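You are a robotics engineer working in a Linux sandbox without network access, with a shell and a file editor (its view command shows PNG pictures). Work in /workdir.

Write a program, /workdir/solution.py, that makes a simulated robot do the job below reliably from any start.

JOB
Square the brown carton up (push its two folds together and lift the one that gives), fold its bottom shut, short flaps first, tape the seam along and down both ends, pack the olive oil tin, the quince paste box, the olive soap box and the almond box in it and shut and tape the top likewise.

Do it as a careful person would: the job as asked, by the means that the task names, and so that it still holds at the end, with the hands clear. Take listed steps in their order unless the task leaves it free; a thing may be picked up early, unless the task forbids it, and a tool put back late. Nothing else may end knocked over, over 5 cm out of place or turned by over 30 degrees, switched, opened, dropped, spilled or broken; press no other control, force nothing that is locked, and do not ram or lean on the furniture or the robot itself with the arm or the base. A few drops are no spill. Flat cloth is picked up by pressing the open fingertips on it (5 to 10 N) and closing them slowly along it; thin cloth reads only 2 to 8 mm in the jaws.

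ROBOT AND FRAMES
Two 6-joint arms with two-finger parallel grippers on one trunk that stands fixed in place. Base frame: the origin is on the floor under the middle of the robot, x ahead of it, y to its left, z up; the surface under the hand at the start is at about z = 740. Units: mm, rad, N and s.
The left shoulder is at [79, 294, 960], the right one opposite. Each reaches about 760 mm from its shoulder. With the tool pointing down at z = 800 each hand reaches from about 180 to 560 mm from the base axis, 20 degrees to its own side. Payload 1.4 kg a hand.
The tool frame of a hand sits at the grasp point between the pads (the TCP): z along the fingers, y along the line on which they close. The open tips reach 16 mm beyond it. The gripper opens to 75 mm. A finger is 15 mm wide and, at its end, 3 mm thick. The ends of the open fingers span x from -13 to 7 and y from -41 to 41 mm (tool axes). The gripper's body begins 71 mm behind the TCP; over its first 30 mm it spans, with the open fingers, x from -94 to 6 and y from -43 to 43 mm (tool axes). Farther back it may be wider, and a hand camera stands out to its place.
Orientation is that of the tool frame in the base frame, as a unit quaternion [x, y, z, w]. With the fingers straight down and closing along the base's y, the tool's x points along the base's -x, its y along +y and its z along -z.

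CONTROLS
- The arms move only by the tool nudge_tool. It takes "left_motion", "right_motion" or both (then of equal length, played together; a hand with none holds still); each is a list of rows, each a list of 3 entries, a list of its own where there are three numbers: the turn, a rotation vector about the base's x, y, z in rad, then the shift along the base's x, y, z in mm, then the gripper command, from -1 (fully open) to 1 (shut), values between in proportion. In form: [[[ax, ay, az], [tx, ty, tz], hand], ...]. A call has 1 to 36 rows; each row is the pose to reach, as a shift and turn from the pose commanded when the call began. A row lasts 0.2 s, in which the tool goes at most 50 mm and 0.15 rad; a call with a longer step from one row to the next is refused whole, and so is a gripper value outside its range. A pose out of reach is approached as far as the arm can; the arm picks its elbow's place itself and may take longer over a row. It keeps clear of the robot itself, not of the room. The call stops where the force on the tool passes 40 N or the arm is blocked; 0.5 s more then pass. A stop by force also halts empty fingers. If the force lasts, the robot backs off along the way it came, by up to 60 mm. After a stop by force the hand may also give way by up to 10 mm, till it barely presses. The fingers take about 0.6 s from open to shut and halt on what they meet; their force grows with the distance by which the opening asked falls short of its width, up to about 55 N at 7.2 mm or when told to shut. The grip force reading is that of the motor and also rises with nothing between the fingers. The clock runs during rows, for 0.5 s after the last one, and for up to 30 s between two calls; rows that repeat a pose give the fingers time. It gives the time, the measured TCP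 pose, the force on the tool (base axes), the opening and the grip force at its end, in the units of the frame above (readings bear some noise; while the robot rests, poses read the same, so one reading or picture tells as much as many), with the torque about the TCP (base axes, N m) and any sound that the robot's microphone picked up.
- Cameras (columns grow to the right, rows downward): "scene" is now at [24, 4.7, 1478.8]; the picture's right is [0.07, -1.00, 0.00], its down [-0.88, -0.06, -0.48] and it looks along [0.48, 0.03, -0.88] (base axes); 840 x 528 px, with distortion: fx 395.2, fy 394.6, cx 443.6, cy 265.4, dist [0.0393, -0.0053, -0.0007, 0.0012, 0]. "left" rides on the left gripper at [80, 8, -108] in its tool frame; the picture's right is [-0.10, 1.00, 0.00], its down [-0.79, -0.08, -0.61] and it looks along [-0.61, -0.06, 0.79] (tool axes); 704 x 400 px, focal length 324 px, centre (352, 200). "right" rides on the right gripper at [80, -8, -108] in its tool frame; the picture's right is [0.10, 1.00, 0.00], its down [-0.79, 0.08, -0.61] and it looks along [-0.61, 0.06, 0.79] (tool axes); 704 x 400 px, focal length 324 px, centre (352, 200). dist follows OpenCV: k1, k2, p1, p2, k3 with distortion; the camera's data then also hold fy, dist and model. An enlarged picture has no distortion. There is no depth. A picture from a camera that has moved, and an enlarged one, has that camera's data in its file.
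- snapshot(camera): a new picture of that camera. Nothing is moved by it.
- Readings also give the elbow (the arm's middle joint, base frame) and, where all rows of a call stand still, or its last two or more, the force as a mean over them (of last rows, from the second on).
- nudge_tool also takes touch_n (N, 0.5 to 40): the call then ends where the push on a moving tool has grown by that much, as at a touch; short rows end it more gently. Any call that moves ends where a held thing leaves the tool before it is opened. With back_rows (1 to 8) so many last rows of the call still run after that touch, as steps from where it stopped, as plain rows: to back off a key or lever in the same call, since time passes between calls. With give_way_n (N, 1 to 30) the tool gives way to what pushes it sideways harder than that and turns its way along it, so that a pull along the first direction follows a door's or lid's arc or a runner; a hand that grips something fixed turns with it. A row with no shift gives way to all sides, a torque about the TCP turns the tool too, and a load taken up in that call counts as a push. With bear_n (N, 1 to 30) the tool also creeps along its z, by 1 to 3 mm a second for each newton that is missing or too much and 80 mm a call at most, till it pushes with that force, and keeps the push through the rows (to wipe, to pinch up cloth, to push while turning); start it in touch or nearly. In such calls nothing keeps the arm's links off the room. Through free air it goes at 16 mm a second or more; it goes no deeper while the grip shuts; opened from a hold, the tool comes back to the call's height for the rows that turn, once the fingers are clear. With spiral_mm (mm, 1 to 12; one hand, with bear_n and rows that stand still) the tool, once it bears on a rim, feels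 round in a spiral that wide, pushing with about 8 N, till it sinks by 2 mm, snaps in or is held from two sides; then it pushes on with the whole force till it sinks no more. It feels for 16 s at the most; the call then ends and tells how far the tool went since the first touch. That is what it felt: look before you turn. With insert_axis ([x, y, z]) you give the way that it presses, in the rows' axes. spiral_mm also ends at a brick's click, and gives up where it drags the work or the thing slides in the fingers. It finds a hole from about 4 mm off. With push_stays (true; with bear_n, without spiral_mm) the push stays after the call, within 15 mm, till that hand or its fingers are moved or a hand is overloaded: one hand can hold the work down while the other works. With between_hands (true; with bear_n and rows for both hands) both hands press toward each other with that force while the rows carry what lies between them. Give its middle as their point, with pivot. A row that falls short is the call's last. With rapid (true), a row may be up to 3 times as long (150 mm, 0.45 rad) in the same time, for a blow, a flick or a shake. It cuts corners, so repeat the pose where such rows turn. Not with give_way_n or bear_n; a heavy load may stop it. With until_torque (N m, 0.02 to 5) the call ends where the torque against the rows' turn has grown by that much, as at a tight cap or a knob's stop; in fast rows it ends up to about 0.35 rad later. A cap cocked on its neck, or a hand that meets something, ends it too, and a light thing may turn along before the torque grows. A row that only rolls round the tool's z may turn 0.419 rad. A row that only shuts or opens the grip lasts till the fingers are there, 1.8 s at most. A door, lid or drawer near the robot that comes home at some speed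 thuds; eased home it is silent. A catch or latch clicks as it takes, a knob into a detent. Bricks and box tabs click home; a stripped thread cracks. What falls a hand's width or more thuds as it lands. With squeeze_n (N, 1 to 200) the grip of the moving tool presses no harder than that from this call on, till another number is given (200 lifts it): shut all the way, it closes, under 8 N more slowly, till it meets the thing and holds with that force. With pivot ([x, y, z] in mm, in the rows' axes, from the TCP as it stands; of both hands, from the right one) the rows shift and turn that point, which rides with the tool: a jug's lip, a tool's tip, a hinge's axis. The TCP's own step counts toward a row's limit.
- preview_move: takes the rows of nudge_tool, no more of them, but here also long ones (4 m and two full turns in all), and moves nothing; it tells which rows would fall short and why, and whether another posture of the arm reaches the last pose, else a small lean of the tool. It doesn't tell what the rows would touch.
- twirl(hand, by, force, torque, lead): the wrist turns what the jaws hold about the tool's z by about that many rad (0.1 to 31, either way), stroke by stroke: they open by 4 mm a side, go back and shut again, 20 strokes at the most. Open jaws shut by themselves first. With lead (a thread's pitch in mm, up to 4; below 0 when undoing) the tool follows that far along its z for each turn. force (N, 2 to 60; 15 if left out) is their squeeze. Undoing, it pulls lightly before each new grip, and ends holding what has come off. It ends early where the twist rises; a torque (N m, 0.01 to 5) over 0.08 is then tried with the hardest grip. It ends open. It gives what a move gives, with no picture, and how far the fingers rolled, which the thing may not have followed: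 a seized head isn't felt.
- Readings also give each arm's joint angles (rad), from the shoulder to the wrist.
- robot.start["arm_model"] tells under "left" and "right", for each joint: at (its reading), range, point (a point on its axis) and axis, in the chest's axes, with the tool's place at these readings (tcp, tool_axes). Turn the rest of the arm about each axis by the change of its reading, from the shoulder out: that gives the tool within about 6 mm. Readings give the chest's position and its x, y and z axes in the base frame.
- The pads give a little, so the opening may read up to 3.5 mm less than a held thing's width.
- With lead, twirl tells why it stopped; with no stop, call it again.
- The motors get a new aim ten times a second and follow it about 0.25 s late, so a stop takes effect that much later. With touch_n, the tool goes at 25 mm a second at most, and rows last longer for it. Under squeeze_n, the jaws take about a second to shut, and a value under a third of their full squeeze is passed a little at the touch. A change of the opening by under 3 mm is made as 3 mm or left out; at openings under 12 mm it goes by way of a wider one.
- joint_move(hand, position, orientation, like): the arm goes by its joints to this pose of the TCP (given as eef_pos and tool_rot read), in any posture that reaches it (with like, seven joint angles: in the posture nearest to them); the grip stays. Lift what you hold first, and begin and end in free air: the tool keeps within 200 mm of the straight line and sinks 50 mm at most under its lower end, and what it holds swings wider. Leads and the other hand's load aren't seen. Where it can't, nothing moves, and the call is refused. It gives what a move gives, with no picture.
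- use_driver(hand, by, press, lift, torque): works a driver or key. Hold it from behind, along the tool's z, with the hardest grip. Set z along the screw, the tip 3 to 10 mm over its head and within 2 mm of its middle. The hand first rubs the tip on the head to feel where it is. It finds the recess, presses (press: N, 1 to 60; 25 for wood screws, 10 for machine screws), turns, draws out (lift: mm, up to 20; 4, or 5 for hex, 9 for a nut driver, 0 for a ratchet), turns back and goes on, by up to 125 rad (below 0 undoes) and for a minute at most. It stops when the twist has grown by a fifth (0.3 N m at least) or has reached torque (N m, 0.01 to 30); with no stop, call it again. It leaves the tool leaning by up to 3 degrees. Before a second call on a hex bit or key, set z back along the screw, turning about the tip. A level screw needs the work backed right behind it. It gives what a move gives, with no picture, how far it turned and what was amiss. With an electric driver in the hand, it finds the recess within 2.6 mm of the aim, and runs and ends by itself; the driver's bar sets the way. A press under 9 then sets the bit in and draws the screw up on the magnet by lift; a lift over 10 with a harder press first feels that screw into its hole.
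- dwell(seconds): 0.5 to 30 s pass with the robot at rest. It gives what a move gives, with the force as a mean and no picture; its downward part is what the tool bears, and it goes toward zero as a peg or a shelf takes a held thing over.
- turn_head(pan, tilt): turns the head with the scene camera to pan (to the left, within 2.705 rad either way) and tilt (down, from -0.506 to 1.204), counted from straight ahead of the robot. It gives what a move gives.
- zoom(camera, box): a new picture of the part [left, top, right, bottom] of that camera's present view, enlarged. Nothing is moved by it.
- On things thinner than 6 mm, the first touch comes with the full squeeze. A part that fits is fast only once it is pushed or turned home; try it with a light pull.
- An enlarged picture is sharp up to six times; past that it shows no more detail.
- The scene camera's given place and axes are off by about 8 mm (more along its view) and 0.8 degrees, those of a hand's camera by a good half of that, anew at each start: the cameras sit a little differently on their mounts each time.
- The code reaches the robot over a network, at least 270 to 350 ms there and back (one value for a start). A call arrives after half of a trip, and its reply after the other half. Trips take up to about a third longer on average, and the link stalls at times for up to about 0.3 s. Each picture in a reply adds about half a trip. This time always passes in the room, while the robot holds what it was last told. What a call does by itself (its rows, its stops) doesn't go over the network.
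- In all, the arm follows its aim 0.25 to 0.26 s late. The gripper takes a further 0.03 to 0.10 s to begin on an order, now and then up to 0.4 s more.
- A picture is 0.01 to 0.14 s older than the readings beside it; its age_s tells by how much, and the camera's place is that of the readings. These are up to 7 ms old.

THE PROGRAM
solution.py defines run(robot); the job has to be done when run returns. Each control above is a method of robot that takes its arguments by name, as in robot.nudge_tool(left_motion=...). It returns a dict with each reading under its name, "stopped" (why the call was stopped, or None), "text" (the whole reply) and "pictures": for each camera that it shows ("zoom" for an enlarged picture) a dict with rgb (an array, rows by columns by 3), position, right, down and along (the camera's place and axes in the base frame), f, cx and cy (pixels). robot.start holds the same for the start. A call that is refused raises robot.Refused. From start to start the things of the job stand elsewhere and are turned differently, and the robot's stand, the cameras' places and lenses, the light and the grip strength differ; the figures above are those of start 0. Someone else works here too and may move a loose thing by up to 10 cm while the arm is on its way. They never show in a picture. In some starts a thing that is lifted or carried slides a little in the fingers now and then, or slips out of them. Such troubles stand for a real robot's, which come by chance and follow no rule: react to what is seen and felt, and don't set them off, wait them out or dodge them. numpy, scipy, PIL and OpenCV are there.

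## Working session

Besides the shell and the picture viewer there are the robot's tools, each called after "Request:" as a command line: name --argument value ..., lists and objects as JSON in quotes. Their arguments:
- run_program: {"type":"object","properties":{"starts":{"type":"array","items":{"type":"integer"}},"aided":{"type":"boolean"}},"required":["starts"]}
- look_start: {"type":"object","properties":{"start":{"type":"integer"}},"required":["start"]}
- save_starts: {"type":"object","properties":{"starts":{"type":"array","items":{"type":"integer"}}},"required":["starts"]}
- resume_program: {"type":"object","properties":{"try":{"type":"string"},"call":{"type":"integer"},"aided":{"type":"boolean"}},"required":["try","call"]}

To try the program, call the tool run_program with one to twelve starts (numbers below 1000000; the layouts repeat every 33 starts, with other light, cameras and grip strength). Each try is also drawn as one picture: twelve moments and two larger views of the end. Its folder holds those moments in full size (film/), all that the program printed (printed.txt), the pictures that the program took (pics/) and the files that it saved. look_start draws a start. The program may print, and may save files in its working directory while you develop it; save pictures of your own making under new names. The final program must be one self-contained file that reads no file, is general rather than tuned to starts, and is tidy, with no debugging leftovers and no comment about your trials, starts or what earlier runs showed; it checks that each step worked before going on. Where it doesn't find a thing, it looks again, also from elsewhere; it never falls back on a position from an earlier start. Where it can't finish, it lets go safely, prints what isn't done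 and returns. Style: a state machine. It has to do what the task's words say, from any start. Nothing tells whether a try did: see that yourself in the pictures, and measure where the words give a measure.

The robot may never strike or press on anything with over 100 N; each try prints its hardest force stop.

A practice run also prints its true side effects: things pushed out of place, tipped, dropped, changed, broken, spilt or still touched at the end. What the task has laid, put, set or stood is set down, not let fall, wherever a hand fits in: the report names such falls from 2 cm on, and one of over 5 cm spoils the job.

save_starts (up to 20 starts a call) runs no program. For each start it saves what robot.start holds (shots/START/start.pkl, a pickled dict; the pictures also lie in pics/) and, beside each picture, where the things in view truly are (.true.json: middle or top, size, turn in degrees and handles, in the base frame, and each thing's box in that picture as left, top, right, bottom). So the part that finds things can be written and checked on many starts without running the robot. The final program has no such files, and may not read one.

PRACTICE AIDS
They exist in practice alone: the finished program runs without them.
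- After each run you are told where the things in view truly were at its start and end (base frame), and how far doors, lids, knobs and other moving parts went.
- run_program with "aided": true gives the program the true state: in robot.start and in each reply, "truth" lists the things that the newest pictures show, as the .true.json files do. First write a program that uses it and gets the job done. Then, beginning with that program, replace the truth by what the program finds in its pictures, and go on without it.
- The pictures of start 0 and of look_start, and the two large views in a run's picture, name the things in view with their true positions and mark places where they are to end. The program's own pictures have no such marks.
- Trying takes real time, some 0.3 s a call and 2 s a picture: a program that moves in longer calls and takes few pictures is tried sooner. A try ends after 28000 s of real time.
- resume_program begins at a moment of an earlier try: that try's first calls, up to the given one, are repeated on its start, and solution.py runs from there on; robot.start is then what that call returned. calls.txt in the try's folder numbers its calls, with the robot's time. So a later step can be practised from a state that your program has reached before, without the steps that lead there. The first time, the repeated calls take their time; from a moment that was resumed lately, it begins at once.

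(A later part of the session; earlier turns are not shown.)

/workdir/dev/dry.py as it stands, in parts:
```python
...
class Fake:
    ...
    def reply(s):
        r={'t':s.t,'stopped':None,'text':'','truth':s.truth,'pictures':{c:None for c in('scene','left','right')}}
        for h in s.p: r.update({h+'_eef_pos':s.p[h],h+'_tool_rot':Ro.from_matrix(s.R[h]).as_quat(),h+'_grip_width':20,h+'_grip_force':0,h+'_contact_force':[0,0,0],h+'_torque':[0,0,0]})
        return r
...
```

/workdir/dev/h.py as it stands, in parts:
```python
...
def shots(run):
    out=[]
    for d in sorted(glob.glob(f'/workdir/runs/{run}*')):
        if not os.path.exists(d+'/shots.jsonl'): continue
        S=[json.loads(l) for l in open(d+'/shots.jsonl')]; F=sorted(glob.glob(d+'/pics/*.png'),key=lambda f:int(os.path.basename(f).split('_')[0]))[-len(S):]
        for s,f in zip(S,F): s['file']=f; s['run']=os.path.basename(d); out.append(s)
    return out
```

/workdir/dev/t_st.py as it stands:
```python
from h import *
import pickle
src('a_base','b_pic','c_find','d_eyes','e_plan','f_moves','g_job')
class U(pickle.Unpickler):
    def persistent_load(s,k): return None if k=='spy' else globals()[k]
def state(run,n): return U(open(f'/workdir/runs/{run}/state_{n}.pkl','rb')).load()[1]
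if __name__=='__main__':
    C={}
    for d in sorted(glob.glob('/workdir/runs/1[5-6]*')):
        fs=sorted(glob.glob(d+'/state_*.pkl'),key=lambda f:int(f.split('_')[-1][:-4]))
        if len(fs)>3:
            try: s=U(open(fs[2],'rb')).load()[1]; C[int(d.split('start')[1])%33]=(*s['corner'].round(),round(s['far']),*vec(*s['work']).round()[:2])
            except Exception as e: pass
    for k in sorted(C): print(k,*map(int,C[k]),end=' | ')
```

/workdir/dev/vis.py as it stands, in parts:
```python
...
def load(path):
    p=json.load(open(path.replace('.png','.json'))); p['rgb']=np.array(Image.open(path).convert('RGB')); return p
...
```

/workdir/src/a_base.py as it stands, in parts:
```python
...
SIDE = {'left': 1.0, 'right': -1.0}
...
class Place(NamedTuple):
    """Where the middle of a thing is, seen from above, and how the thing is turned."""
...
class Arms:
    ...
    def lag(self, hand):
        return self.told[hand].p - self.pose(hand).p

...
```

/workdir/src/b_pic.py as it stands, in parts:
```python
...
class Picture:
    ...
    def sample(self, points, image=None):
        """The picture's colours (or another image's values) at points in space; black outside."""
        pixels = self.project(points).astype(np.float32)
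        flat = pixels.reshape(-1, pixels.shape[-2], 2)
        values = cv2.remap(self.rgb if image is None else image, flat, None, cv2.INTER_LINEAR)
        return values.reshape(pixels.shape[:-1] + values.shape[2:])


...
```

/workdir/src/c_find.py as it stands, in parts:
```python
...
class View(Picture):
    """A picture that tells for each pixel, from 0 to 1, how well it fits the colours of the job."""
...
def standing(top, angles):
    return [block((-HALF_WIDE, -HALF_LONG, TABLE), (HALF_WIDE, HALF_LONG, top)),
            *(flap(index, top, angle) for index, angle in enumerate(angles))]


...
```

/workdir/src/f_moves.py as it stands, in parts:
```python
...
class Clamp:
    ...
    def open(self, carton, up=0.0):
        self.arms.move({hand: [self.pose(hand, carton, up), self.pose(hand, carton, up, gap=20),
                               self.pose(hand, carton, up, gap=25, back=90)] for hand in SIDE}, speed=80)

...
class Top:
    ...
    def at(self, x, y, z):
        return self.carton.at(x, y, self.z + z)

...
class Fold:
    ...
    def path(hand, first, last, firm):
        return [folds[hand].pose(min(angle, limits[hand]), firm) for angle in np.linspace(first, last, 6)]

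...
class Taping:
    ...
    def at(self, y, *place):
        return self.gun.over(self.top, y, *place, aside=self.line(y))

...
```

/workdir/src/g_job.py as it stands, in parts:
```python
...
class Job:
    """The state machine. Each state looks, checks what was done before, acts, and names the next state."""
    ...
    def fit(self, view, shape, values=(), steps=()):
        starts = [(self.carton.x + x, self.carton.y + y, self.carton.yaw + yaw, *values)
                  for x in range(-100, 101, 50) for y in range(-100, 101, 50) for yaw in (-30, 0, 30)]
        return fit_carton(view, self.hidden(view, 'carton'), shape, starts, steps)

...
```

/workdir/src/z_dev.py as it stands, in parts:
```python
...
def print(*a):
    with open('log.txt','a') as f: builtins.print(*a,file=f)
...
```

```bash
cd /workdir; ./lg 168_start100 16 | cut -c1-250; ./lg 168 60 'turn_over|turn_upright' | grep -v "^\[.*pack" | cut -c1-170 | awk '/==/{print; next} {print}' | head -90
```

```text
== 168_start100
[220] tape | >> 221 stopped in row 4 (right hand): the held thing left the tool; the commanded pose is now the measured one |!! tape: stopped in row 4 (right hand): the held thing left the
[226] tape
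[226] lay_gun
[231] take_gun | [444 -57 51] g0.88 
[243] take_gun
[243] tape | roller off [-4.3 6.6 2.6] slope 90 tilt 90 | [444 -57 51] g0.88 [51.2] bbf=48 fbf=51 lbf=95 rbf=91 rtf=0 | >> 282 heard: snap
[285] check_tape | [442 -53 53] g0.93 [98] bbf=90 fbf=90 lbf=95 rbf=91 rtf=0 
[287] lay_gun
[297] turn_over | not side [444 -53 53] g0.93 [396.0, -114.0, 866.0] [442 -53 53]
[311] turn_over | not side [468 -34 10] g0.94 [393.0, -47.0, 866.0] [469 -34 10]
[320] turn_over | not side [509 -38 -2] g0.95 [434.0, -35.0, 866.0] [511 -36 -1]
[332] turn_over | not side [467 -36 11] g0.95 [393.0, -50.0, 866.0] [468 -34 12]
[341] turn_over | not side [528 -38 -5] g0.96 [453.0, -30.0, 866.0] [530 -35 -4]
[352] turn_over | not side [460 -37 11] g0.94 [385.0, -51.0, 866.0] [460 -36 11]
[361 3] turn_over | not side [516 -37 -5] g0.96 [440.0, -30.0, 866.0] [517 -35 -4]
[374] turn_over | not side [463 -38 12] g0.94 [389.0, -54.0, 866.0] [464 -37 13] |Stopped in the state "turn_over" Not done: taping the top, packing the olive oil tin, packing the quince paste box, packing the olive soap box, packin
== 168_start100
[297] turn_over | not side [444 -53 53] g0.93 [396.0, -114.0, 866.0] [442 -53 53]
[311] turn_over | not side [468 -34 10] g0.94 [393.0, -47.0, 866.0] [469 -34 10]
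[320] turn_over | not side [509 -38 -2] g0.95 [434.0, -35.0, 866.0] [511 -36 -1]
[332] turn_over | not side [467 -36 11] g0.95 [393.0, -50.0, 866.0] [468 -34 12]
[341] turn_over | not side [528 -38 -5] g0.96 [453.0, -30.0, 866.0] [530 -35 -4]
[352] turn_over | not side [460 -37 11] g0.94 [385.0, -51.0, 866.0] [460 -36 11]
[361 3] turn_over | not side [516 -37 -5] g0.96 [440.0, -30.0, 866.0] [517 -35 -4]
== 168_start109
[223] turn_over | not side [439 -62 54] g0.94 [391.0, -122.0, 866.0] [436 -60 54]
[237] turn_over | not side [479 -36 12] g0.94 [403.0, -49.0, 866.0] [478 -33 12] |!! turn_over: the carton is not between the hands
[247] turn_over | not side [506 -27 -9] g0.94 [430.0, -15.0, 866.0] [506 -24 -7]
[259] turn_over | not side [461 -40 13] g0.93 [385.0, -54.0, 866.0] [460 -37 13] |!! turn_over: the carton is not between the hands
[269] turn_over | side [583 -32 -17] g0.97 [587.0, -28.0, 895.0] [587 -28 -17]
[270] turn_upright | side [583 -32 -17] g0.96 [587.0, -28.0, 895.0] [587 -28 -17]
[282] turn_upright | side [514 -32 6] g0.95 [516.0, -31.0, 895.0] [516 -31 6]
[294] turn_upright | not side [430 4 -2] g0.92 [507.0, 7.0, 792.0] [430 10 -2]
== 168_start116
[224] turn_over | not side [429 -67 55] g0.94 [382.0, -128.0, 866.0] [426 -65 55]
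[236] turn_over | not side [458 -38 10] g0.95 [382.0, -51.0, 866.0] [457 -36 11] |!! turn_over: the carton is not between the hands
[246] turn_over | side [526 -41 -4] g0.95 [527.0, -41.0, 895.0] [527 -41 -4]
[247] turn_upright | side [526 -42 -4] g0.95 [527.0, -41.0, 895.0] [527 -41 -4]
[258] turn_upright | not side [444 -1 -5] g0.91 [520.0, -4.0, 792.0] [444 4 -6]
== 168_start120
[266] turn_over | not side [429 -64 51] g0.95 [378.0, -122.0, 866.0] [426 -62 51]
[280] turn_over | not side [460 -35 10] g0.94 [384.0, -47.0, 866.0] [459 -32 11]
[289] turn_over | side [519 -28 4] g0.94 [521.0, -27.0, 895.0] [521 -27 4]
[291] turn_upright | side [519 -28 4] g0.94 [521.0, -27.0, 895.0] [521 -27 4]
[302] turn_upright | not side [435 7 -1] g0.90 [512.0, 9.0, 792.0] [435 12 -2]
== 168_start121
[230] turn_over | not side [434 -76 57] g0.94 [389.0, -138.0, 866.0] [432 -74 56]
[244] turn_over | not side [456 -39 9] g0.95 [380.0, -50.0, 866.0] [456 -38 9]
[253] turn_over | side [514 -33 2] g0.94 [516.0, -32.0, 895.0] [516 -32 2]
[255] turn_upright | side [514 -33 2] g0.95 [516.0, -32.0, 895.0] [516 -32 2]
[266] turn_upright | not side [436 -4 -3] g0.91 [513.0, -5.0, 792.0] [436 0 -4]
== 168_start129
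[251] turn_over | not side [438 -80 63] g0.95 [400.0, -145.0, 866.0] [436 -77 62]
[261] turn_over | not side [464 -40 1] g0.94 [386.0, -40.0, 866.0] [463 -39 1]
[270] turn_over | side [514 -36 6] g0.95 [516.0, -36.0, 895.0] [516 -36 6]
[272] turn_upright | side [514 -36 6] g0.95 [516.0, -36.0, 895.0] [516 -36 6]
[283] turn_upright | not side [433 -7 -1] g0.91 [511.0, -4.0, 792.0] [434 -3 -1]
== 168_start130
[220] turn_over | not side [425 -70 53] g0.94 [376.0, -129.0, 866.0] [422 -68 53]
[232] turn_over | not side [462 -37 9] g0.94 [385.0, -48.0, 866.0] [461 -35 10]
[241] turn_over | side [521 -30 3] g0.93 [523.0, -29.0, 895.0] [523 -29 3]
[243] turn_upright | side [522 -30 3] g0.94 [523.0, -29.0, 895.0] [523 -29 3]
[254] turn_upright | not side [442 -7 -6] g0.89 [517.0, -12.0, 792.0] [441 -3 -7]
== 168_start134
[233] turn_over | not side [428 -81 58] g0.94 [384.0, -143.0, 866.0] [425 -78 58]
[247] turn_over | not side [454 -40 12] g0.94 [378.0, -52.0, 866.0] [453 -36 12]
[256] turn_over | side [521 -34 6] g0.92 [523.0, -32.0, 895.0] [523 -32 5]
[258] turn_upright | side [521 -34 6] g0.92 [523.0, -32.0, 895.0] [523 -32 5]
[269] turn_upright | not side [438 -4 -2] g0.84 [515.0, -4.0, 792.0] [438 0 -3]
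== 168_start66
[198] turn_over | not side [418 -76 59] g0.94 [377.0, -140.0, 866.0] [417 -74 59]
[212] turn_over | not side [452 -40 12] g0.94 [376.0, -55.0, 866.0] [450 -36 14]
[221] turn_over | side [498 -32 2] g0.95 [501.0, -31.0, 895.0] [501 -31 2]
[223] turn_upright | side [498 -32 2] g0.95 [501.0, -31.0, 895.0] [501 -31 2]
[234] turn_upright | not side [448 0 0] g0.89 [525.0, 0.0, 792.0] [448 4 -3]
== 168_start93
[240] turn_over | not side [428 -68 55] g0.94 [380.0, -129.0, 866.0] [424 -66 55]
[254] turn_over | not side [464 -38 12] g0.93 [388.0, -53.0, 866.0] [463 -36 13] |!! turn_over: the carton is not between the hands
[264] turn_over | not side [502 -41 -1] g0.95 [425.0, -39.0, 866.0] [502 -39 0]
[274] turn_over | not side [464 -35 9] g0.93 [388.0, -47.0, 866.0] [464 -35 9] |!! turn_over: the carton is not between the hands
[284] turn_over | not side [487 -22 -2] g0.95 [410.0, -19.0, 866.0] [487 -20 -1]
[292] turn_over | side [493 -30 -2] g0.94 [495.0, -29.0, 895.0] [495 -29 -2]
[294] turn_upright | side [493 -30 -2] g0.94 [495.0, -29.0, 895.0] [495 -29 -2] | >> 298 right hand OOR(row 3: the arm would meet the robot's body; short by 16.0 mm
[307] turn_upright | not side [393 8 -7] g0.90 [470.0, 3.0, 792.0] [394 14 -8]
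== 168_start98
[317] turn_over | not side [421 -62 55] g0.94 [376.0, -123.0, 866.0] [420 -60 55]
[331] turn_over | not side [460 -36 10] g0.94 [385.0, -49.0, 866.0] [460 -34 11] |!! turn_over: the carton is not between the hands
[341] turn_over | side [517 -34 6] g0.94 [519.0, -33.0, 895.0] [519 -33 6]
[342] turn_upright | side [517 -34 6] g0.95 [519.0, -33.0, 895.0] [519 -33 6]
[353] turn_upright | not side [448 33 -3] g0.88 [525.0, 32.0, 792.0] [448 37 -4]
== 168_start99
[189] turn_over | not side [417 -74 60] g0.94 [377.0, -140.0, 866.0] [415 -74 60]
[201] turn_over | not side [452 -38 12] g0.94 [376.0, -53.0, 866.0] [451 -36 13]
[210] turn_over | side [501 -33 6] g0.95 [503.0, -33.0, 895.0] [503 -33 6]
[212] turn_upright | side [501 -33 7] g0.95 [503.0, -33.0, 895.0] [503 -33 6]
[223] turn_upright | not side [439 1 -2] g0.91 [515.0, 1.0, 792.0] [438 5 -3]
```

```bash
cd /workdir; ./lg 168_start93 16 | head -12 | cut -c1-250; ./lg 168_start120 22 | cut -c1-250;  ./lg 168_start116 14 | cut -c1-250 | head -9; grep -n "gun \[" runs/168_start116/log.txt | tail -12; cat sh; cat ft
```

```text
== 168_start93
[403] stow
[414] pack | [431 13 -6] g0.91 ltf=1
[424] stow
[432] pack | [433 13 -6] g0.80 ltf=1
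[434] fold_short | [433 13 -6] g0.80 ltf=1
[444] fold_short | [470 -73 1] g0.81 rtf=-1
[459] fold_long | [470 -72 1] g0.87 
[484] take_gun | [473 -71 -1] g0.77 
[496] take_gun | [445 -81 47] g0.80 
[507] take_gun
[507] tape | roller off [0.6 -2.5 3.6] slope 85 tilt 90 | [445 -81 47] g0.81 [98] btf=-1 ftf=46 ltf=95 rbf=90 rtf=84  | >> 540 heard: snap |!! tape: the tape did not take on the flaps
== 168_start120
[280] turn_over | not side [460 -35 10] g0.94 [384.0, -47.0, 866.0] [459 -32 11]
[289] turn_over | side [519 -28 4] g0.94 [521.0, -27.0, 895.0] [521 -27 4]
[291] turn_upright | side [519 -28 4] g0.94 [521.0, -27.0, 895.0] [521 -27 4]
[302] turn_upright | not side [435 7 -1] g0.90 [512.0, 9.0, 792.0] [435 12 -2]
[304] pack | [435 12 -2] g0.90 ltf=-0 
[314] pack | [416 25 3] g0.90 ltf=-0 
[324] stow | >> 330 the left forearm leant on something, up to 5 N
[332] pack | [418 24 2] g0.90 ltf=-0 
[342] stow
[351] pack | [427 26 5] g0.89 ltf=-1 
[365] stow
[376] pack | [427 26 5] g0.88 ltf=-1 
[386] stow
[394] pack | [431 26 6] g0.80 ltf=-1 
[396] fold_short | [431 26 6] g0.80 ltf=-1 
[406] fold_short | [476 -61 7] g0.80 rtf=0
[423] fold_long | [483 -77 5] g0.84  |!! fold_long: the fingers missed a flap
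[432] fold_long | [485 -82 2] g0.85  | >> 439 stopped in row 11 (left hand): the held thing left the tool; the commanded pose is now the measured one |!! fold_long: stopped in row 11 (left hand): the held thing lef
[444] fold_long | [479 -95 1] g0.84 rtf=63  | >> 451 stopped in row 6 (left hand): the held thing left the tool; the commanded pose is now the measured one |!! fold_long: stopped in row 6 (left hand): the held thing left
[456] fold_long | [481 -100 -2] g0.82 rtf=63  | >> 463 stopped in row 12 (left hand): the held thing left the tool; the commanded pose is now the measured one |!! fold_long: stopped in row 12 (left hand): the held thing lef
[468] fold_long | [444 -121 11] g0.84 btf=0 rtf=63  | >> 473 stopped in row 2 (left hand): the held thing left the tool; the commanded pose is now the measured one |!! fold_long: stopped in row 2 (left hand): the held thing left
[478] fold_long | [450 -125 7] g0.82 btf=0 rtf=63  |!! fold_long: the fingers missed a flap |Stopped in the state "fold_long" Not done: taping the top.
== 168_start116
[432] take_gun | [452 -74 50] g0.93 
[445] take_gun
[445] tape | roller off [-1.2 5.6 2.9] slope 87 tilt 92 | [452 -74 50] g0.93 [49] bbf=90 btf=49 fbf=90 ftf=48 ltf=95 rtf=89 | >> 462 heard: snap, rip | >> 477 heard: rip, snap, rip | >> 478 heard: snap
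[481] check_tape | [452 -74 50] g0.98 [83.6] bbf=90 btf=90 ftf=90 ltf=95 rtf=90 
[483] lay_gun | >> 486 stopped in row 5 (right hand): the held thing left the tool; the commanded pose is now the measured one |!! lay_gun: stopped in row 5 (right hand): the held thing left 
[491] lay_gun |!! lay_gun: the tape gun is not between the fingers
[502] lay_gun |!! lay_gun: the tape gun is not between the fingers
[515] lay_gun |!! lay_gun: the tape gun is not between the fingers
32:    gun [ 649.8 -643.1    9.5] no truth
51:    gun [ 655.7 -659.1   15.5] no truth
92:    gun [ 655.2 -658.3   15.5] no truth
95:    gun [ 506. -610.   21.] err [ 0.6 -1.2  0. ] g0.74 tilt0 
118:    gun [ 715.6 -716.3   54. ] no truth
121:    gun [ 715.6 -716.9   54. ] no truth
124:    gun [ 715.9 -716.8   53.5] no truth
127:    gun [ 715.5 -716.6   53.5] no truth
130:    gun [ 715.5 -716.6   53.5] no truth
133:    gun [ 715.6 -716.9   54. ] no truth
136:    gun [ 715.5 -716.6   53.5] no truth
139:    gun [ 715.6 -716.3   54. ] no truth
#!/usr/bin/env python3
# sh run cols width call...   montage of the pictures of these calls (fN: film frame; run:call switches the run)
import sys,glob; sys.path.insert(0,'/workdir/dev')
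from h import *
r=sys.argv[1]; ims=[]
for c in sys.argv[4:]:
    if ':' in c: r,c=c.split(':')
    if c[0]=='f': fs=[(sorted(glob.glob(f'/workdir/runs/{r}*/film/*'))[int(c[1:])],c)]
    else:
        a,_,b=c.partition('-'); fs=[(s['file'],f"{s['run'][9:]} {s['n']} {s['tag']}") for s in shots(r) if int(a)<=s['n']<=int(b or a)]
    for f,t in fs:
        im=np.array(Image.open(f).convert('RGB')); w=int(sys.argv[3]); ims.append(label(cv2.resize(im,(w,im.shape[0]*w//im.shape[1]),interpolation=cv2.INTER_AREA),t))
save(ims,int(sys.argv[2]))
#!/bin/bash
for d in /workdir/runs/$1*; do echo "== $(basename $d)"; grep -v -E 'heard|survey' $d/log.txt | tail -${2:-60} | sed 's/  */ /g; s/\. / /g; s/\.\]/]/g; s/\[ /[/g; s/[lrb]w=[0-9]* //g; s/ t90//; s/ g0.0//g' | sed "${3:-s/[lrbf]tf=-*[0-9] //g}" | cut -c1-200; done
```

```bash
cd /workdir; grep -n "def turn_over" -A32 src_bak20/g_job.py; diff <(grep -n "def tumble" -A10 src_bak20/f_moves.py | cut -d- -f2-) <(grep -n "def tumble" -A10 src/f_moves.py| cut -d- -f2-); sed -n '314,320p' runs/168_start100/calls.txt | cut -c1-400; ls runs/168_start100 | grep -v state_; cat dev/trace.py | head -30
```

```text
403:    def turn_over(self):
404-        if self.on_its_side(standing(BOTTOM.hinge, TAPED)):
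405-            return 'turn_upright'
406-        clamp, goal = Clamp(self.arms, -50, 860, 12), TUMBLING.shifted(-40, 0)
407-        if self.brought(TUMBLING, 30, 12) and self.approach(clamp.hover(self.carton), placed(self.carton, self.shape[:1])):
408-            clamp.tumble(self.carton, goal.shifted(47, 0), 950, 870)
409-            self.carton, self.shape = goal, ON_SIDE
410-        return 'turn_over'
411-
412-    def turn_upright(self):
413-        clamp, goal, upright_shape = Clamp(self.arms, -35, 803, 11), Place(440, -10, 4), standing(TOP.hinge, FLAPS_UP)
414-        if self.on_its_side(upright_shape):
415-            if self.approach(clamp.hover(self.carton), placed(self.carton, self.shape)):
416-                clamp.tumble(self.carton, goal.shifted(20, 0), 878, 830)
417-                self.carton, self.shape = goal, upright_shape
418-            return 'turn_upright'
419-        self.end, self.flaps, self.strips, self.sealed = TOP, FLAPS_UP, 0, False
420-        patch = Patch(*PACKING, HALF_WIDE, HALF_LONG + 5)
421-        self.parking = Parking(self.corner, None, patch, [patch])
422-        return 'pack'
423-
424-    def pack(self):
425-        self.see_standing()
426-        if not self.goods:
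427-            return 'fold_short'
428-        if self.brought(PACKING, 14, 6):
429-            self.see_goods(self.goods)
430-            if shift := self.parking.next_shift(self.goods):
431-                self.shift_good(shift)
432-            else:
433-                self.see_good(next_good(self.goods))
434-                if self.take_good(next_good(self.goods)):
435-                    return 'stow'
1c1
< 336:    def tumble(self, start, goal, high, end):
---
> 352:    def tumble(self, start, goal, high=950, end=870):
314 774.2 s nudge_tool
315 774.6 s zoom
316 777.0 s nudge_tool
317 779.6 s nudge_tool
318 783.3 s nudge_tool
319 786.3 s nudge_tool
320 789.4 s nudge_tool
calls.txt
film
film.png
log.txt
pics
printed.txt
shots.jsonl
solution.py
_mv=Arms.move
def _move(s,paths,*a,**k):
    if s.robot.n>=TRACE[1]: raise ValueError
    try: _mv(s,paths,*a,**k)
    finally:
      if TRACE[0]<=s.robot.n:
        s.robot.snapshot(camera='scene'); T=s.robot.truth; c=true_carton(T); g=len(TRACE)>2 and T.get(TRACE[2])
        print('  ',s.robot.n,*[f'{h[0]}{s.pose(h).tips.round()} lag{s.lag(h).round()} F{s.force(h).round()} g{s.gap(h):.0f}' for h in paths],(vec(*g['centre'],g['yaw'],g['tilt']).round() if g else c and vec(*c).round()))
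Arms.move=_move
```

```bash
cd /workdir; ./sh 168_start120 4 400 423-480 168_start93:459-510 168_start116:483-495
```

```text
(no output)
```

View /workdir/m.png

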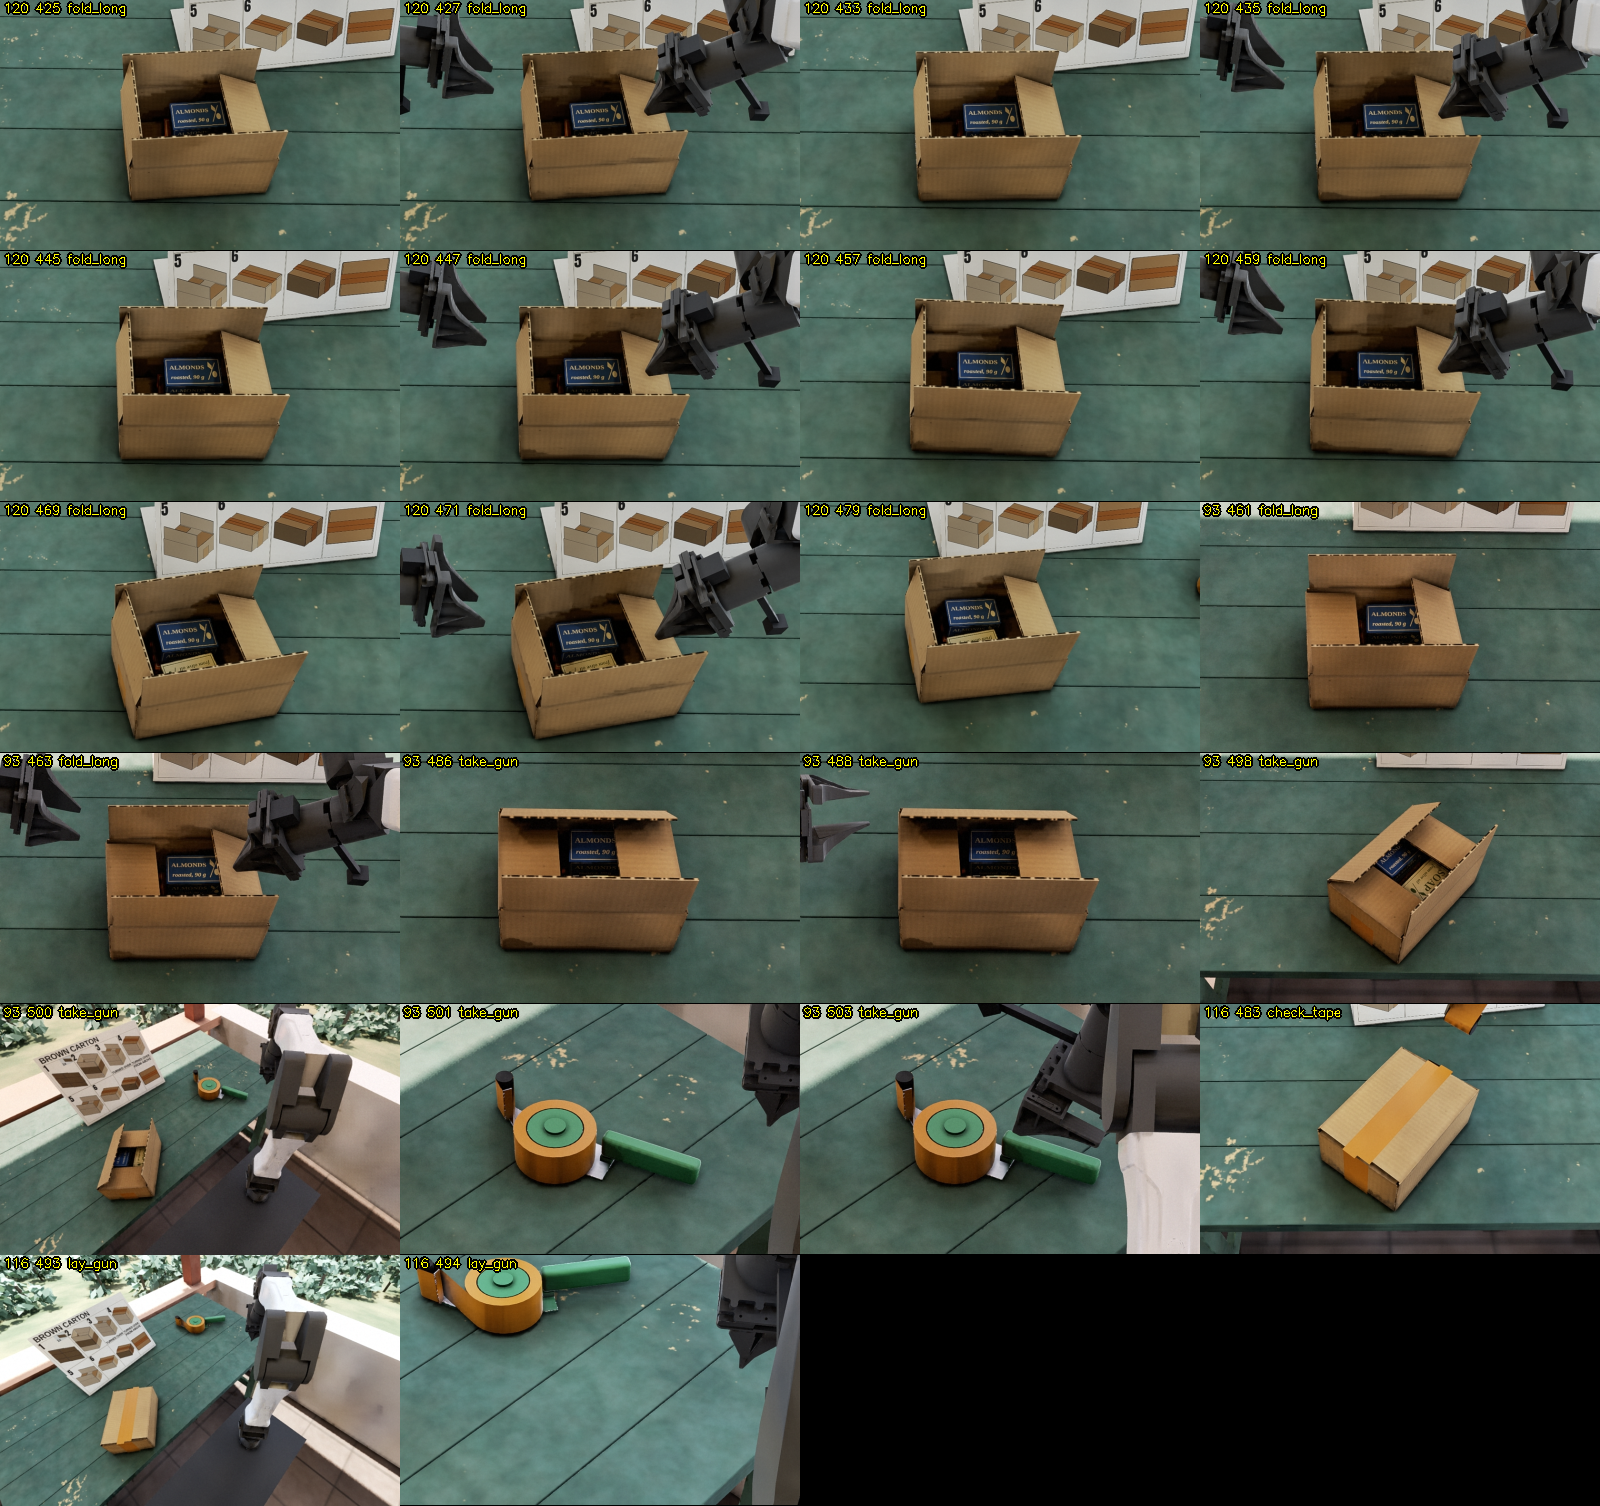

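```bash
cd /workdir; sed -n '296,363p' src/c_find.py; cat src/b_pic.py; grep -n "^class View" -A62 src/c_find.py
```

```text
# ---------------------------------------------------------------------------------------------- carton

# The carton's axes: y along its length. Its flaps are listed as near, far, left and right, and their angles
# count from upright (0) to shut (90).
HALF_LONG, HALF_WIDE, FLAP = 113.5, 78.0, 75.0
INWARD = (X, -X, -Y, Y)
FLAT = block((-126, -187, TABLE + 5), (126, 187, TABLE + 7))
SLITS = [block((x, 35, TABLE + 9), (x + 70, 39, TABLE + 9)) for x in (-123, 53)]
ON_SIDE = [block((-125, -HALF_LONG, TABLE), (53, HALF_LONG, TABLE + 2 * HALF_WIDE))]


def sleeve(opening):
    """The lying carton, opened up to an angle (90 is square)."""
    bottom = block((-125, -HALF_LONG, TABLE), (125, HALF_LONG, TABLE))[::2]
    return [np.concatenate([bottom, bottom + 2 * HALF_WIDE * (Z * sin(opening) - Y * cos(opening))])]


def flap(index, top, angle):
    """The corners of a flap: the two on its hinge, then the two on its free edge."""
    inward = INWARD[index]
    depth, half = (HALF_WIDE - 1, HALF_LONG - 3) if index < 2 else (HALF_LONG - 1, HALF_WIDE - 4)
    hinge, along = Z * top - inward * depth, np.cross(Z, inward) * half
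    edge = hinge + (Z * cos(angle) + inward * sin(angle)) * FLAP
    return np.array([hinge - along, hinge + along, edge + along, edge - along])


def standing(top, angles):
    return [block((-HALF_WIDE, -HALF_LONG, TABLE), (HALF_WIDE, HALF_LONG, top)),
            *(flap(index, top, angle) for index, angle in enumerate(angles))]


def fit_carton(view, hidden, shape, starts, steps=()):
    """Fits the outline of shape(*values) to the picture. Gives a grade, the place and the values."""
    own = view.warm * (1 - hidden)
    weights = own - view.table * (1 - hidden) - view.pale * (1 - view.burnt)

    def solids(values):
        return placed(Place(*values[:3]), shape(*values[3:]))

    values = best_of(lambda v: view.total(weights, solids(v)), starts, (12, 12, 6, *steps), rounds=6)
    spoilt = view.share(view.table, solids(values)) + view.around(own, solids(values), 15)
    seen = view.share(np.maximum(view.warm, view.burnt), solids(values))
    return seen - 2 * spoilt, Place(*values[:3]), values[3:]


def tape_holds(view, carton, hinge):
    """Whether the tape, which is of a stronger colour than the card, lies along the seam and well down the left end."""
    def strength(x, y, z):
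        return ndimage.map_coordinates(view.strength, view.project(carton.at(x, y, hinge + z)[None])[:, ::-1].T, order=1)[0]

    def excess(y, z):
        return min(strength(x, y, z) for x in (-6, 6)) - min(strength(x, y, z) for x in (-55, 55))

    return (all(excess(y, 4) > 0.07 for y in range(-104, 105, 13))
            and all(excess(HALF_LONG, z) > 0.18 for z in (-16, -24, -32)))


def find_flat(view, hidden):
    """The flat carton: its middle, turned so that y points to the fold of the upper short wall."""
    brown = view.warm * (1 - hidden) * (1 - rise(view.strength, 0.42, 0.55))
    starts = [(*seed, yaw) for seed in peaks(view, brown, TABLE, 300, 3) for yaw in range(0, 180, 10)]
    if not starts:
        return 0, None
    grade, place, _ = fit_carton(view, hidden, lambda: [FLAT], starts)
    place = min((place, place.shifted(0, 0, 180)), key=lambda p: view.share(view.value, placed(p, SLITS)))
    return grade, place._replace(yaw=wrap(place.yaw))


# ---------------------------------------------------------------------------------------------- pictures

class Picture:
    """A picture with its camera. `mount` corrects the camera's pose: a shift and a turn in its own axes."""

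    def __init__(self, data, mount=np.zeros(6)):
        self.data = data
        self.rgb = np.asarray(data['rgb'])
        axes = np.array([data['right'], data['down'], data['along']], float).T
        self.eye = vec(*data['position']) + axes @ mount[:3]
        self.axes = axes @ Rotation.from_rotvec(mount[3:], degrees=True).as_matrix()
        self.focal = vec(data['f'], data.get('fy', data['f']))
        self.centre = vec(data['cx'], data['cy'])
        self.lens = np.array(data.get('dist', np.zeros(5)), float)

    def project(self, points):
        d = (np.asarray(points) - self.eye) @ self.axes
        x, y = (np.clip(d[..., k] / np.maximum(d[..., 2], 1), -2, 2) for k in (0, 1))
        k1, k2, p1, p2, k3 = self.lens
        r = x * x + y * y
        scale = 1 + r * (k1 + r * (k2 + r * k3))
        return self.centre + self.focal * np.stack([x * scale + 2 * p1 * x * y + p2 * (r + 2 * x * x),
                                                    y * scale + p1 * (r + 2 * y * y) + 2 * p2 * x * y], -1)

    def rays(self, pixels):
        flat = cv2.undistortPoints(((np.reshape(pixels, (-1, 1, 2)) - self.centre) / self.focal), np.eye(3), self.lens)
        return np.c_[flat[:, 0], np.ones(len(flat))] @ self.axes.T

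    def on_level(self, pixels, z):
        rays = self.rays(pixels)
        return self.eye + rays * (z - self.eye[2]) / rays[:, 2:]

    def inside(self, pixels, border=1):
        return np.all((pixels >= border) & (pixels < vec(*self.rgb.shape[1::-1]) - 1 - border), -1)

    def sample(self, points, image=None):
        """The picture's colours (or another image's values) at points in space; black outside."""
        pixels = self.project(points).astype(np.float32)
        flat = pixels.reshape(-1, pixels.shape[-2], 2)
        values = cv2.remap(self.rgb if image is None else image, flat, None, cv2.INTER_LINEAR)
        return values.reshape(pixels.shape[:-1] + values.shape[2:])


class Grid:
    """A raster over the table, seen from above: rows run toward the robot and columns to its right."""

    def __init__(self, far, near, left, right, step):
        self.corner, self.step = vec(far, left), step
        self.xy = np.stack(np.meshgrid(np.arange(far, near, -step), np.arange(left, right, -step), indexing='ij'), -1)

    def level(self, z):
        return np.concatenate([self.xy, np.full(self.xy.shape[:2] + (1,), z)], -1)

    def point(self, pixels):
        return self.corner - np.asarray(pixels, float)[..., ::-1] * self.step

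    def pixel(self, xy):
        return ((self.corner - np.asarray(xy)[..., :2]) / self.step)[..., ::-1]
27:class View(Picture):
28-    """A picture that tells for each pixel, from 0 to 1, how well it fits the colours of the job."""
29-
30-    def __init__(self, data, mount, white):
31-        super().__init__(data, mount)
32-        smooth = cv2.GaussianBlur(self.rgb, (0, 0), 0.8)
33-        red, blue = np.moveaxis(chroma(smooth) - white.astype(np.float32), -1, 0)
34-        self.hue, self.strength = np.degrees(np.arctan2(blue, red)) % 360, np.hypot(red, blue)
35-        self.value = smooth.max(-1).astype(np.float32)
36-        self.burnt = rise(smooth.min(-1).astype(np.float32), 225, 245)
37-        self.table = self.tinted(165, 214, 0.09) * (1 - rise(self.strength, 0.5, 0.6))
38-        self.warm = self.tinted(268, 350, 0.13)
39-        self.pale = (1 - rise(self.strength, 0.1, 0.16)) * rise(self.value, 110, 140) * (1 - self.table)
40-
41-    def tinted(self, low, high, strength):
42-        return (rise(self.hue, low - 5, low + 5) * rise(self.hue, high + 5, high - 5)
43-                * rise(self.strength, strength * 0.8, strength * 1.2) * rise(self.value, 15, 30))
44-
45-    def mm(self, point):
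46-        """Pixels to a millimetre at a point."""
47-        return self.focal[0] / ((point - self.eye) @ self.axes[:, 2])
48-
49-    def cover(self, solids):
50-        """The window of the picture round some convex solids, and which of its pixels they cover."""
51-        outlines = [cv2.convexHull(np.round(self.project(points) * 8).astype(np.int32)) for points in solids]
52-        corners = np.concatenate(outlines)[:, 0] // 8
53-        size = np.array(self.rgb.shape[1::-1])
54-        low = np.clip(corners.min(0), 0, size - 1)
55-        high = np.clip(corners.max(0) + 2, low + 1, size)
56-        mask = np.zeros((high - low)[::-1], np.uint8)
57-        for outline in outlines:
58-            cv2.fillConvexPoly(mask, outline - (low * 8).astype(np.int32), 1, shift=3)
59-        return np.s_[low[1]:high[1], low[0]:high[0]], mask
60-
61-    def mask(self, solids, grow=0):
62-        full = np.zeros(self.rgb.shape[:2], np.uint8)
63-        if len(solids):
64-            window, mask = self.cover(solids)
65-            full[window] = mask
66-        return cv2.dilate(full, disc(2 * grow + 1)).astype(np.float32)
67-
68-    def total(self, weights, solids):
69-        window, mask = self.cover(solids)
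70-        return cv2.mean(weights[window], mask)[0] * cv2.countNonZero(mask)
71-
72-    def share(self, weights, solids):
73-        window, mask = self.cover(solids)
74-        return cv2.mean(weights[window], mask)[0]
75-
76-    def bared(self, before, solids):
77-        """The width of a band across the solids in which the table shows now, and did not before."""
78-        inner = self.mask(solids)
79-        change = np.abs(cv2.blur(self.rgb.astype(np.float32) - before.rgb, (5, 5))).max(-1)
80-        area = np.sum(inner * self.table * (1 - before.tinted(160, 214, 0.05)) * rise(change, 8, 16))
81-        return area / np.sqrt(max(inner.sum(), 1)) / self.mm(solids[0][0])
82-
83-    def around(self, weights, solids, width):
84-        """The mean weight in a band of some millimetres round the solids."""
85-        pixels = self.mm(solids[0][0])
86-        band = self.mask(solids, (width + 3) * pixels) - self.mask(solids, 3 * pixels)
87-        return float(np.sum(band * weights) / max(band.sum(), 1))
88-
89-
```

```bash
cd /workdir/dev; cat > t_flap.py <<'E'
from t_st import *
import sys
def job(run,n):
    j=Job.__new__(Job); j.__dict__=state(run,n); return j
for d in sorted(glob.glob('/workdir/runs/16[78]*'))[int(sys.argv[1])::2]:
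    run=os.path.basename(d); S=shots(run+'*' if 0 else run); S=[s for s in S if s['run']==run]
    marks=[(int(m[1]),m[2]) for l in open(d+'/log.txt') if (m:=re.match(r'\[(\d+) t\d+\] (\w+)',l))]
    for (n0,a),(n,b),(n2,_) in zip(marks,marks[1:],marks[2:]):
        if a=='fold_long' and b=='take_gun':
            j=job(run,n); s=[s for s in S if n<s['n']<=n2][0]; v=View(load(s['file']),np.array(s['mount']),np.array(s['white']))
            t=time.time(); o=[j.fit(v,lambda:standing(j.end.hinge,(ne,fa,90,90)))[0] for ne,fa in ((47,47),(0,47),(47,0),(0,0))]
            print(run,n,j.end.name,np.round(np.array(o)*100,1),f'{time.time()-t:.1f}s',flush=True)
E
(timeout 100 python3 t_flap.py 0 > /tmp/a.txt & timeout 100 python3 t_flap.py 1 > /tmp/b.txt; wait); cat /tmp/a.txt /tmp/b.txt
```

```text
167_start100 195 bottom [87.6 85.2 20.6 18.9] 0.8s
167_start66 122 bottom [88.1 83.  78.8 75.1] 0.8s
167_start90 162 bottom [87.8 84.  78.7 75.8] 0.8s
167_start90 408 top [89.  82.8 35.9 30.3] 0.7s
167_start94 154 bottom [89.1 84.5 47.5 44.7] 0.8s
167_start94 410 top [89.5 84.1 34.8 29.6] 0.8s
167_start96 137 bottom [87.7 81.9 40.4 25.4] 0.7s
167_start96 409 top [90.6 83.2 33.2 27. ] 0.7s
167_start98 163 bottom [87.  83.2 21.  22.6] 0.7s
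168_start100 197 bottom [87.3 85.3 22.7 18.8] 0.8s
168_start116 154 bottom [89.  83.6 61.5 57.9] 0.7s
168_start116 408 top [90.3 83.3 34.1 28.4] 0.7s
168_start121 141 bottom [88.  83.4 60.  56.9] 0.7s
168_start121 403 top [89.6 82.8 35.4 29.3] 0.8s
168_start130 153 bottom [87.8 84.2 43.  46.7] 0.8s
168_start130 406 top [88.4 83.1 39.5 40.2] 0.8s
168_start66 122 bottom [88.1 83.3 79.6 76.5] 0.8s
168_start66 383 top [91.1 83.1 38.5 36.6] 0.7s
168_start98 227 bottom [86.8 83.  21.3 25.8] 0.7s
168_start98 502 top [89.2 82.2 34.8 29.8] 0.8s
167_start101 171 bottom [84.1 79.4 42.9 20.3] 0.7s
167_start101 432 top [89.5 82.1 34.6 26.8] 0.7s
167_start85 174 bottom [90.6 84.  44.6 31.3] 0.8s
167_start85 436 top [89.1 83.2 33.6 28.1] 0.8s
167_start93 158 bottom [86.6 83.  27.2 28.1] 0.8s
167_start95 156 bottom [86.9 82.9 64.6 61.6] 0.8s
167_start95 424 top [87.6 82.3 34.2 29.4] 0.8s
167_start97 145 bottom [87.9 85.3 80.1 41.3] 0.8s
167_start97 416 top [89.  84.  35.9 35.5] 0.8s
167_start99 123 bottom [90.5 85.7 85.8 83.1] 0.8s
168_start109 144 bottom [89.6 85.9 60.4 58.6] 0.8s
168_start109 433 top [89.9 84.4 36.4 35.9] 0.8s
168_start120 185 bottom [90.1 86.4 30.  30.3] 0.8s
168_start129 135 bottom [87.6 82.4 42.4 38.3] 0.7s
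168_start129 432 top [91.2 83.9 36.4 30.1] 0.8s
168_start134 161 bottom [85.2 80.3 42.5 39. ] 0.7s
168_start134 417 top [89.8 81.9 33.5 26.8] 0.8s
168_start93 157 bottom [87.  82.2 57.1 53.3] 0.8s
168_start93 484 top [76.7 82.5 37.4 32.5] 0.8s
168_start99 122 bottom [89.8 84.5 85.6 82.3] 0.8s
168_start99 361 top [92.6 84.7 41.7 34.7] 0.7s
```

```bash
cd /workdir/dev; cat > t_flap2.py <<'E'
from t_st import *
import sys
ims=[]
for d in sorted(glob.glob('/workdir/runs/16[578]*')):
    run=os.path.basename(d); S=[s for s in shots(run) if s['run']==run]
    marks=[(int(m[1]),m[2]) for l in open(d+'/log.txt') if (m:=re.match(r'\[(\d+) t\d+\] (\w+)',l))]
    for (n0,a),(n,b),(n2,c) in zip(marks,marks[1:],marks[2:]):
        if (a=='fold_short' and b=='fold_long') or (b=='fold_short' and c=='fold_long' and state(run,n)['end'].name=='top') or (run=='168_start120' and a==b=='fold_long'):
            st=state(run,n2); ss=[s for s in S if n<s['n']<=n2]; s=ss[0]; v=View(load(s['file']),np.array(s['mount']),np.array(s['white']))
            C=Place(*ss[-1]['carton']) if len(ss)>1 else st['carton']; h=st['end'].hinge
            def val(ys,x=(15,30,45)): 
                P=np.array([C.at(xx,y,h) for xx in x for y in ys]); return np.median(v.sample(P,v.value))
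            far=np.median(v.sample(np.array([C.at(77,y,h+z) for y in range(-80,81,20) for z in (50,60)]),v.value))
            near=np.median(v.sample(np.array([C.at(-77,y,h+z) for y in range(-80,81,20) for z in (30,50)]),v.value))
            L,R,M=val((55,70,85)),val((-60,-75,-90)),val((-15,0,15))
            print(run[4:],n,b[5:],st['end'].name[0],*[int(q) for q in (L,R,M,far,near)],f'{L/far:.2f} {R/far:.2f} {L/near:.2f}',flush=True)
E
timeout 100 python3 t_flap2.py | sort -k3,3 -k4,4 -k10,10n | awk '{k=$3 $4; c[k]++; if (c[k]<=9 || $3=="short") print}' | awk '{k=$3 $4; d[k]++; if (k!="shortt" || d[k]%3==0 || d[k]>18) print}'
```

```text
start120 159 long b 120 153 49 117 124 1.03 1.30 0.97
start81 124 long b 159 185 69 154 163 1.03 1.20 0.98
start96 114 long b 183 197 49 177 163 1.03 1.11 1.12
start99 99 long b 200 220 53 184 175 1.08 1.19 1.14
start87 164 long b 172 188 76 156 163 1.10 1.20 1.06
start99 100 long b 199 218 51 179 176 1.11 1.22 1.13
start66 99 long b 151 168 54 135 134 1.12 1.24 1.13
start93 133 long b 145 161 30 127 110 1.14 1.26 1.32
start66 99 long b 151 175 52 129 132 1.17 1.36 1.14
start120 468 long t 1 165 42 110 122 0.02 1.51 0.02
start120 456 long t 8 176 43 113 115 0.07 1.55 0.07
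start120 444 long t 11 175 43 117 117 0.10 1.48 0.10
start120 423 long t 40 173 43 125 125 0.32 1.38 0.32
start120 432 long t 47 174 42 125 112 0.38 1.40 0.42
start93 459 long t 143 174 55 132 109 1.09 1.32 1.31
start96 386 long t 183 216 90 166 165 1.10 1.29 1.11
start109 409 long t 185 207 80 167 146 1.11 1.24 1.26
start85 397 long t 171 195 79 154 144 1.11 1.27 1.19
start94 373 short t 42 11 113 142 135 0.30 0.08 0.32
start81 386 short t 50 6 98 153 151 0.33 0.04 0.33
start85 381 short t 51 12 108 143 149 0.36 0.09 0.34
start120 406 short t 44 11 79 121 119 0.37 0.09 0.37
start130 367 short t 43 4 86 108 99 0.40 0.04 0.44
start66 345 short t 49 5 108 113 127 0.43 0.04 0.38
start88 358 short t 54 6 103 126 145 0.43 0.05 0.37
start99 323 short t 70 4 146 163 181 0.43 0.03 0.39
start93 444 short t 55 7 77 121 116 0.45 0.06 0.47
start121 365 short t 58 4 97 126 141 0.46 0.04 0.41
start89 350 short t 66 5 125 144 150 0.46 0.04 0.44
start96 370 short t 70 8 139 155 174 0.46 0.05 0.41
start84 350 short t 70 10 130 146 149 0.48 0.08 0.47
start87 450 short t 180 213 93 158 155 1.14 1.35 1.16
```

```bash
cd /workdir/dev; cat > t_x.py <<'E'
from t_st import *
np.set_printoptions(precision=2)
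for run in ('168_start93','168_start99','168_start120'):
    d='/workdir/runs/'+run; marks=[(int(m[1]),m[2]) for l in open(d+'/log.txt') if (m:=re.match(r'\[(\d+) t\d+\] (\w+)',l))]
    for (n0,a),(n,b) in zip(marks,marks[1:]):
        if (a,b) in(('fold_long','take_gun'),('fold_short','fold_long')):
            A=state(run,n)['arms']; print(run,n,a,*[f"{h[0]} lag{A.lag(h).round()} q{np.round(A.reply[h+'_joint angles'],1)}" for h in SIDE],A.adrift)
E
python3 t_x.py; grep -c joint_move ../runs/168_start93/calls.txt; sed -n '460,486p' ../runs/168_start93/calls.txt | awk '{printf "%s:%s ",$1,$2}'; echo; sed -n '338,363p' ../runs/168_start99/calls.txt | awk '{printf "%s:%s ",$1,$2}'; cat ed.py
```

```text
168_start93 133 fold_short l lag[0. 1. 9.] q[ 0.4  0.7  0.   0.9  1.2  1.  -0.9] r lag[-0.  0.  9.] q[ 0.2  0.6  0.   0.9  1.2  1.  -1. ] set()
168_start93 157 fold_long l lag[-0.  3.  4.] q[ 0.1  0.4  0.   2.2 -0.6  0.5 -1.1] r lag[-4. -3.  2.] q[0.8 0.2 0.  1.6 0.5 2.  0.4] set()
168_start93 459 fold_short l lag[-3.  0.  6.] q[ 0.4  0.6  0.   1.3  0.9  1.  -1. ] r lag[2. 2. 6.] q[ 0.1  0.4  0.   1.6  0.8  1.  -0.9] set()
168_start93 484 fold_long l lag[2. 0. 8.] q[ 0.2  0.7  0.   2.1 -0.8  0.4 -1.2] r lag[-2. -3.  3.] q[0.9 0.2 0.  2.  0.3 2.2 0.6] set()
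168_start99 99 fold_short l lag[0. 2. 9.] q[ 0.4  0.7  0.   0.9  1.2  1.  -0.9] r lag[-1. -1.  7.] q[ 0.1  0.5  0.   1.2  1.1  1.  -1. ] set()
168_start99 122 fold_long l lag[-1.  3.  4.] q[ 0.2  0.4  0.   2.1 -0.6  0.5 -1.2] r lag[-2. -5.  1.] q[0.8 0.1 0.  1.7 0.6 2.1 0.6] set()
168_start99 338 fold_short l lag[-2.  0.  6.] q[ 0.5  0.6  0.   1.4  0.8  1.  -0.9] r lag[ 3. -1.  8.] q[ 0.1  0.4  0.   1.6  0.8  1.  -1. ] set()
168_start99 361 fold_long l lag[-2.  2.  3.] q[ 0.2  0.6  0.   2.2 -0.9  0.5 -1.2] r lag[-2. -1.  2.] q[0.9 0.1 0.  2.  0.3 2.1 0.6] set()
168_start120 159 fold_short l lag[-1. -0.  8.] q[ 0.4  0.7  0.   0.9  1.3  1.  -1. ] r lag[ 0. -1.  8.] q[ 0.2  0.4  0.   1.3  1.1  1.  -0.9] set()
168_start120 185 fold_long l lag[4. 3. 1.] q[-0.   0.4  0.   2.  -0.2  0.2 -1.5] r lag[-2. -2.  2.] q[0.9 0.2 0.  1.6 0.6 2.2 0.6] set()
168_start120 423 fold_short l lag[-0.  1.  6.] q[ 0.4  0.5  0.   1.4  0.8  1.1 -0.8] r lag[2. 0. 7.] q[ 0.1  0.5  0.   1.5  0.9  1.  -1. ] set()
2
460:1135.8 461:1136.2 462:1142.5 463:1142.8 464:1145.2 465:1148.3 466:1150.1 467:1154.6 468:1156.3 469:1161.4 470:1163.7 471:1165.1 472:1166.8 473:1168.3 474:1169.8 475:1171.3 476:1172.8 477:1174.3 478:1175.5 479:1176.9 480:1180.2 481:1183.4 482:1185.2 483:1186.9 484:1188.8 485:1194.7 486:1195.0 
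338:838.5 339:844.4 340:844.8 341:851.0 342:851.3 343:853.6 344:856.6 345:858.5 346:863.0 347:864.4 348:869.5 349:871.7 350:873.2 351:874.8 352:876.2 353:877.7 354:879.3 355:880.8 356:882.2 357:885.5 358:888.3 359:890.0 360:891.7 361:893.5 362:899.3 363:899.7 def sub(f,*pairs):
    p=f'/workdir/src/{f}.py'; s=open(p).read()
    for a,b in zip(pairs[::2],pairs[1::2]):
        if isinstance(a,tuple):
            i=s.index(a[0]); j=s.index(a[1],i) if a[1] else len(s); s=s[:i]+b+s[j:]
        else:
            assert a in s,(f,a); s=s.replace(a,b)
    open(p,'w').write(s)
```

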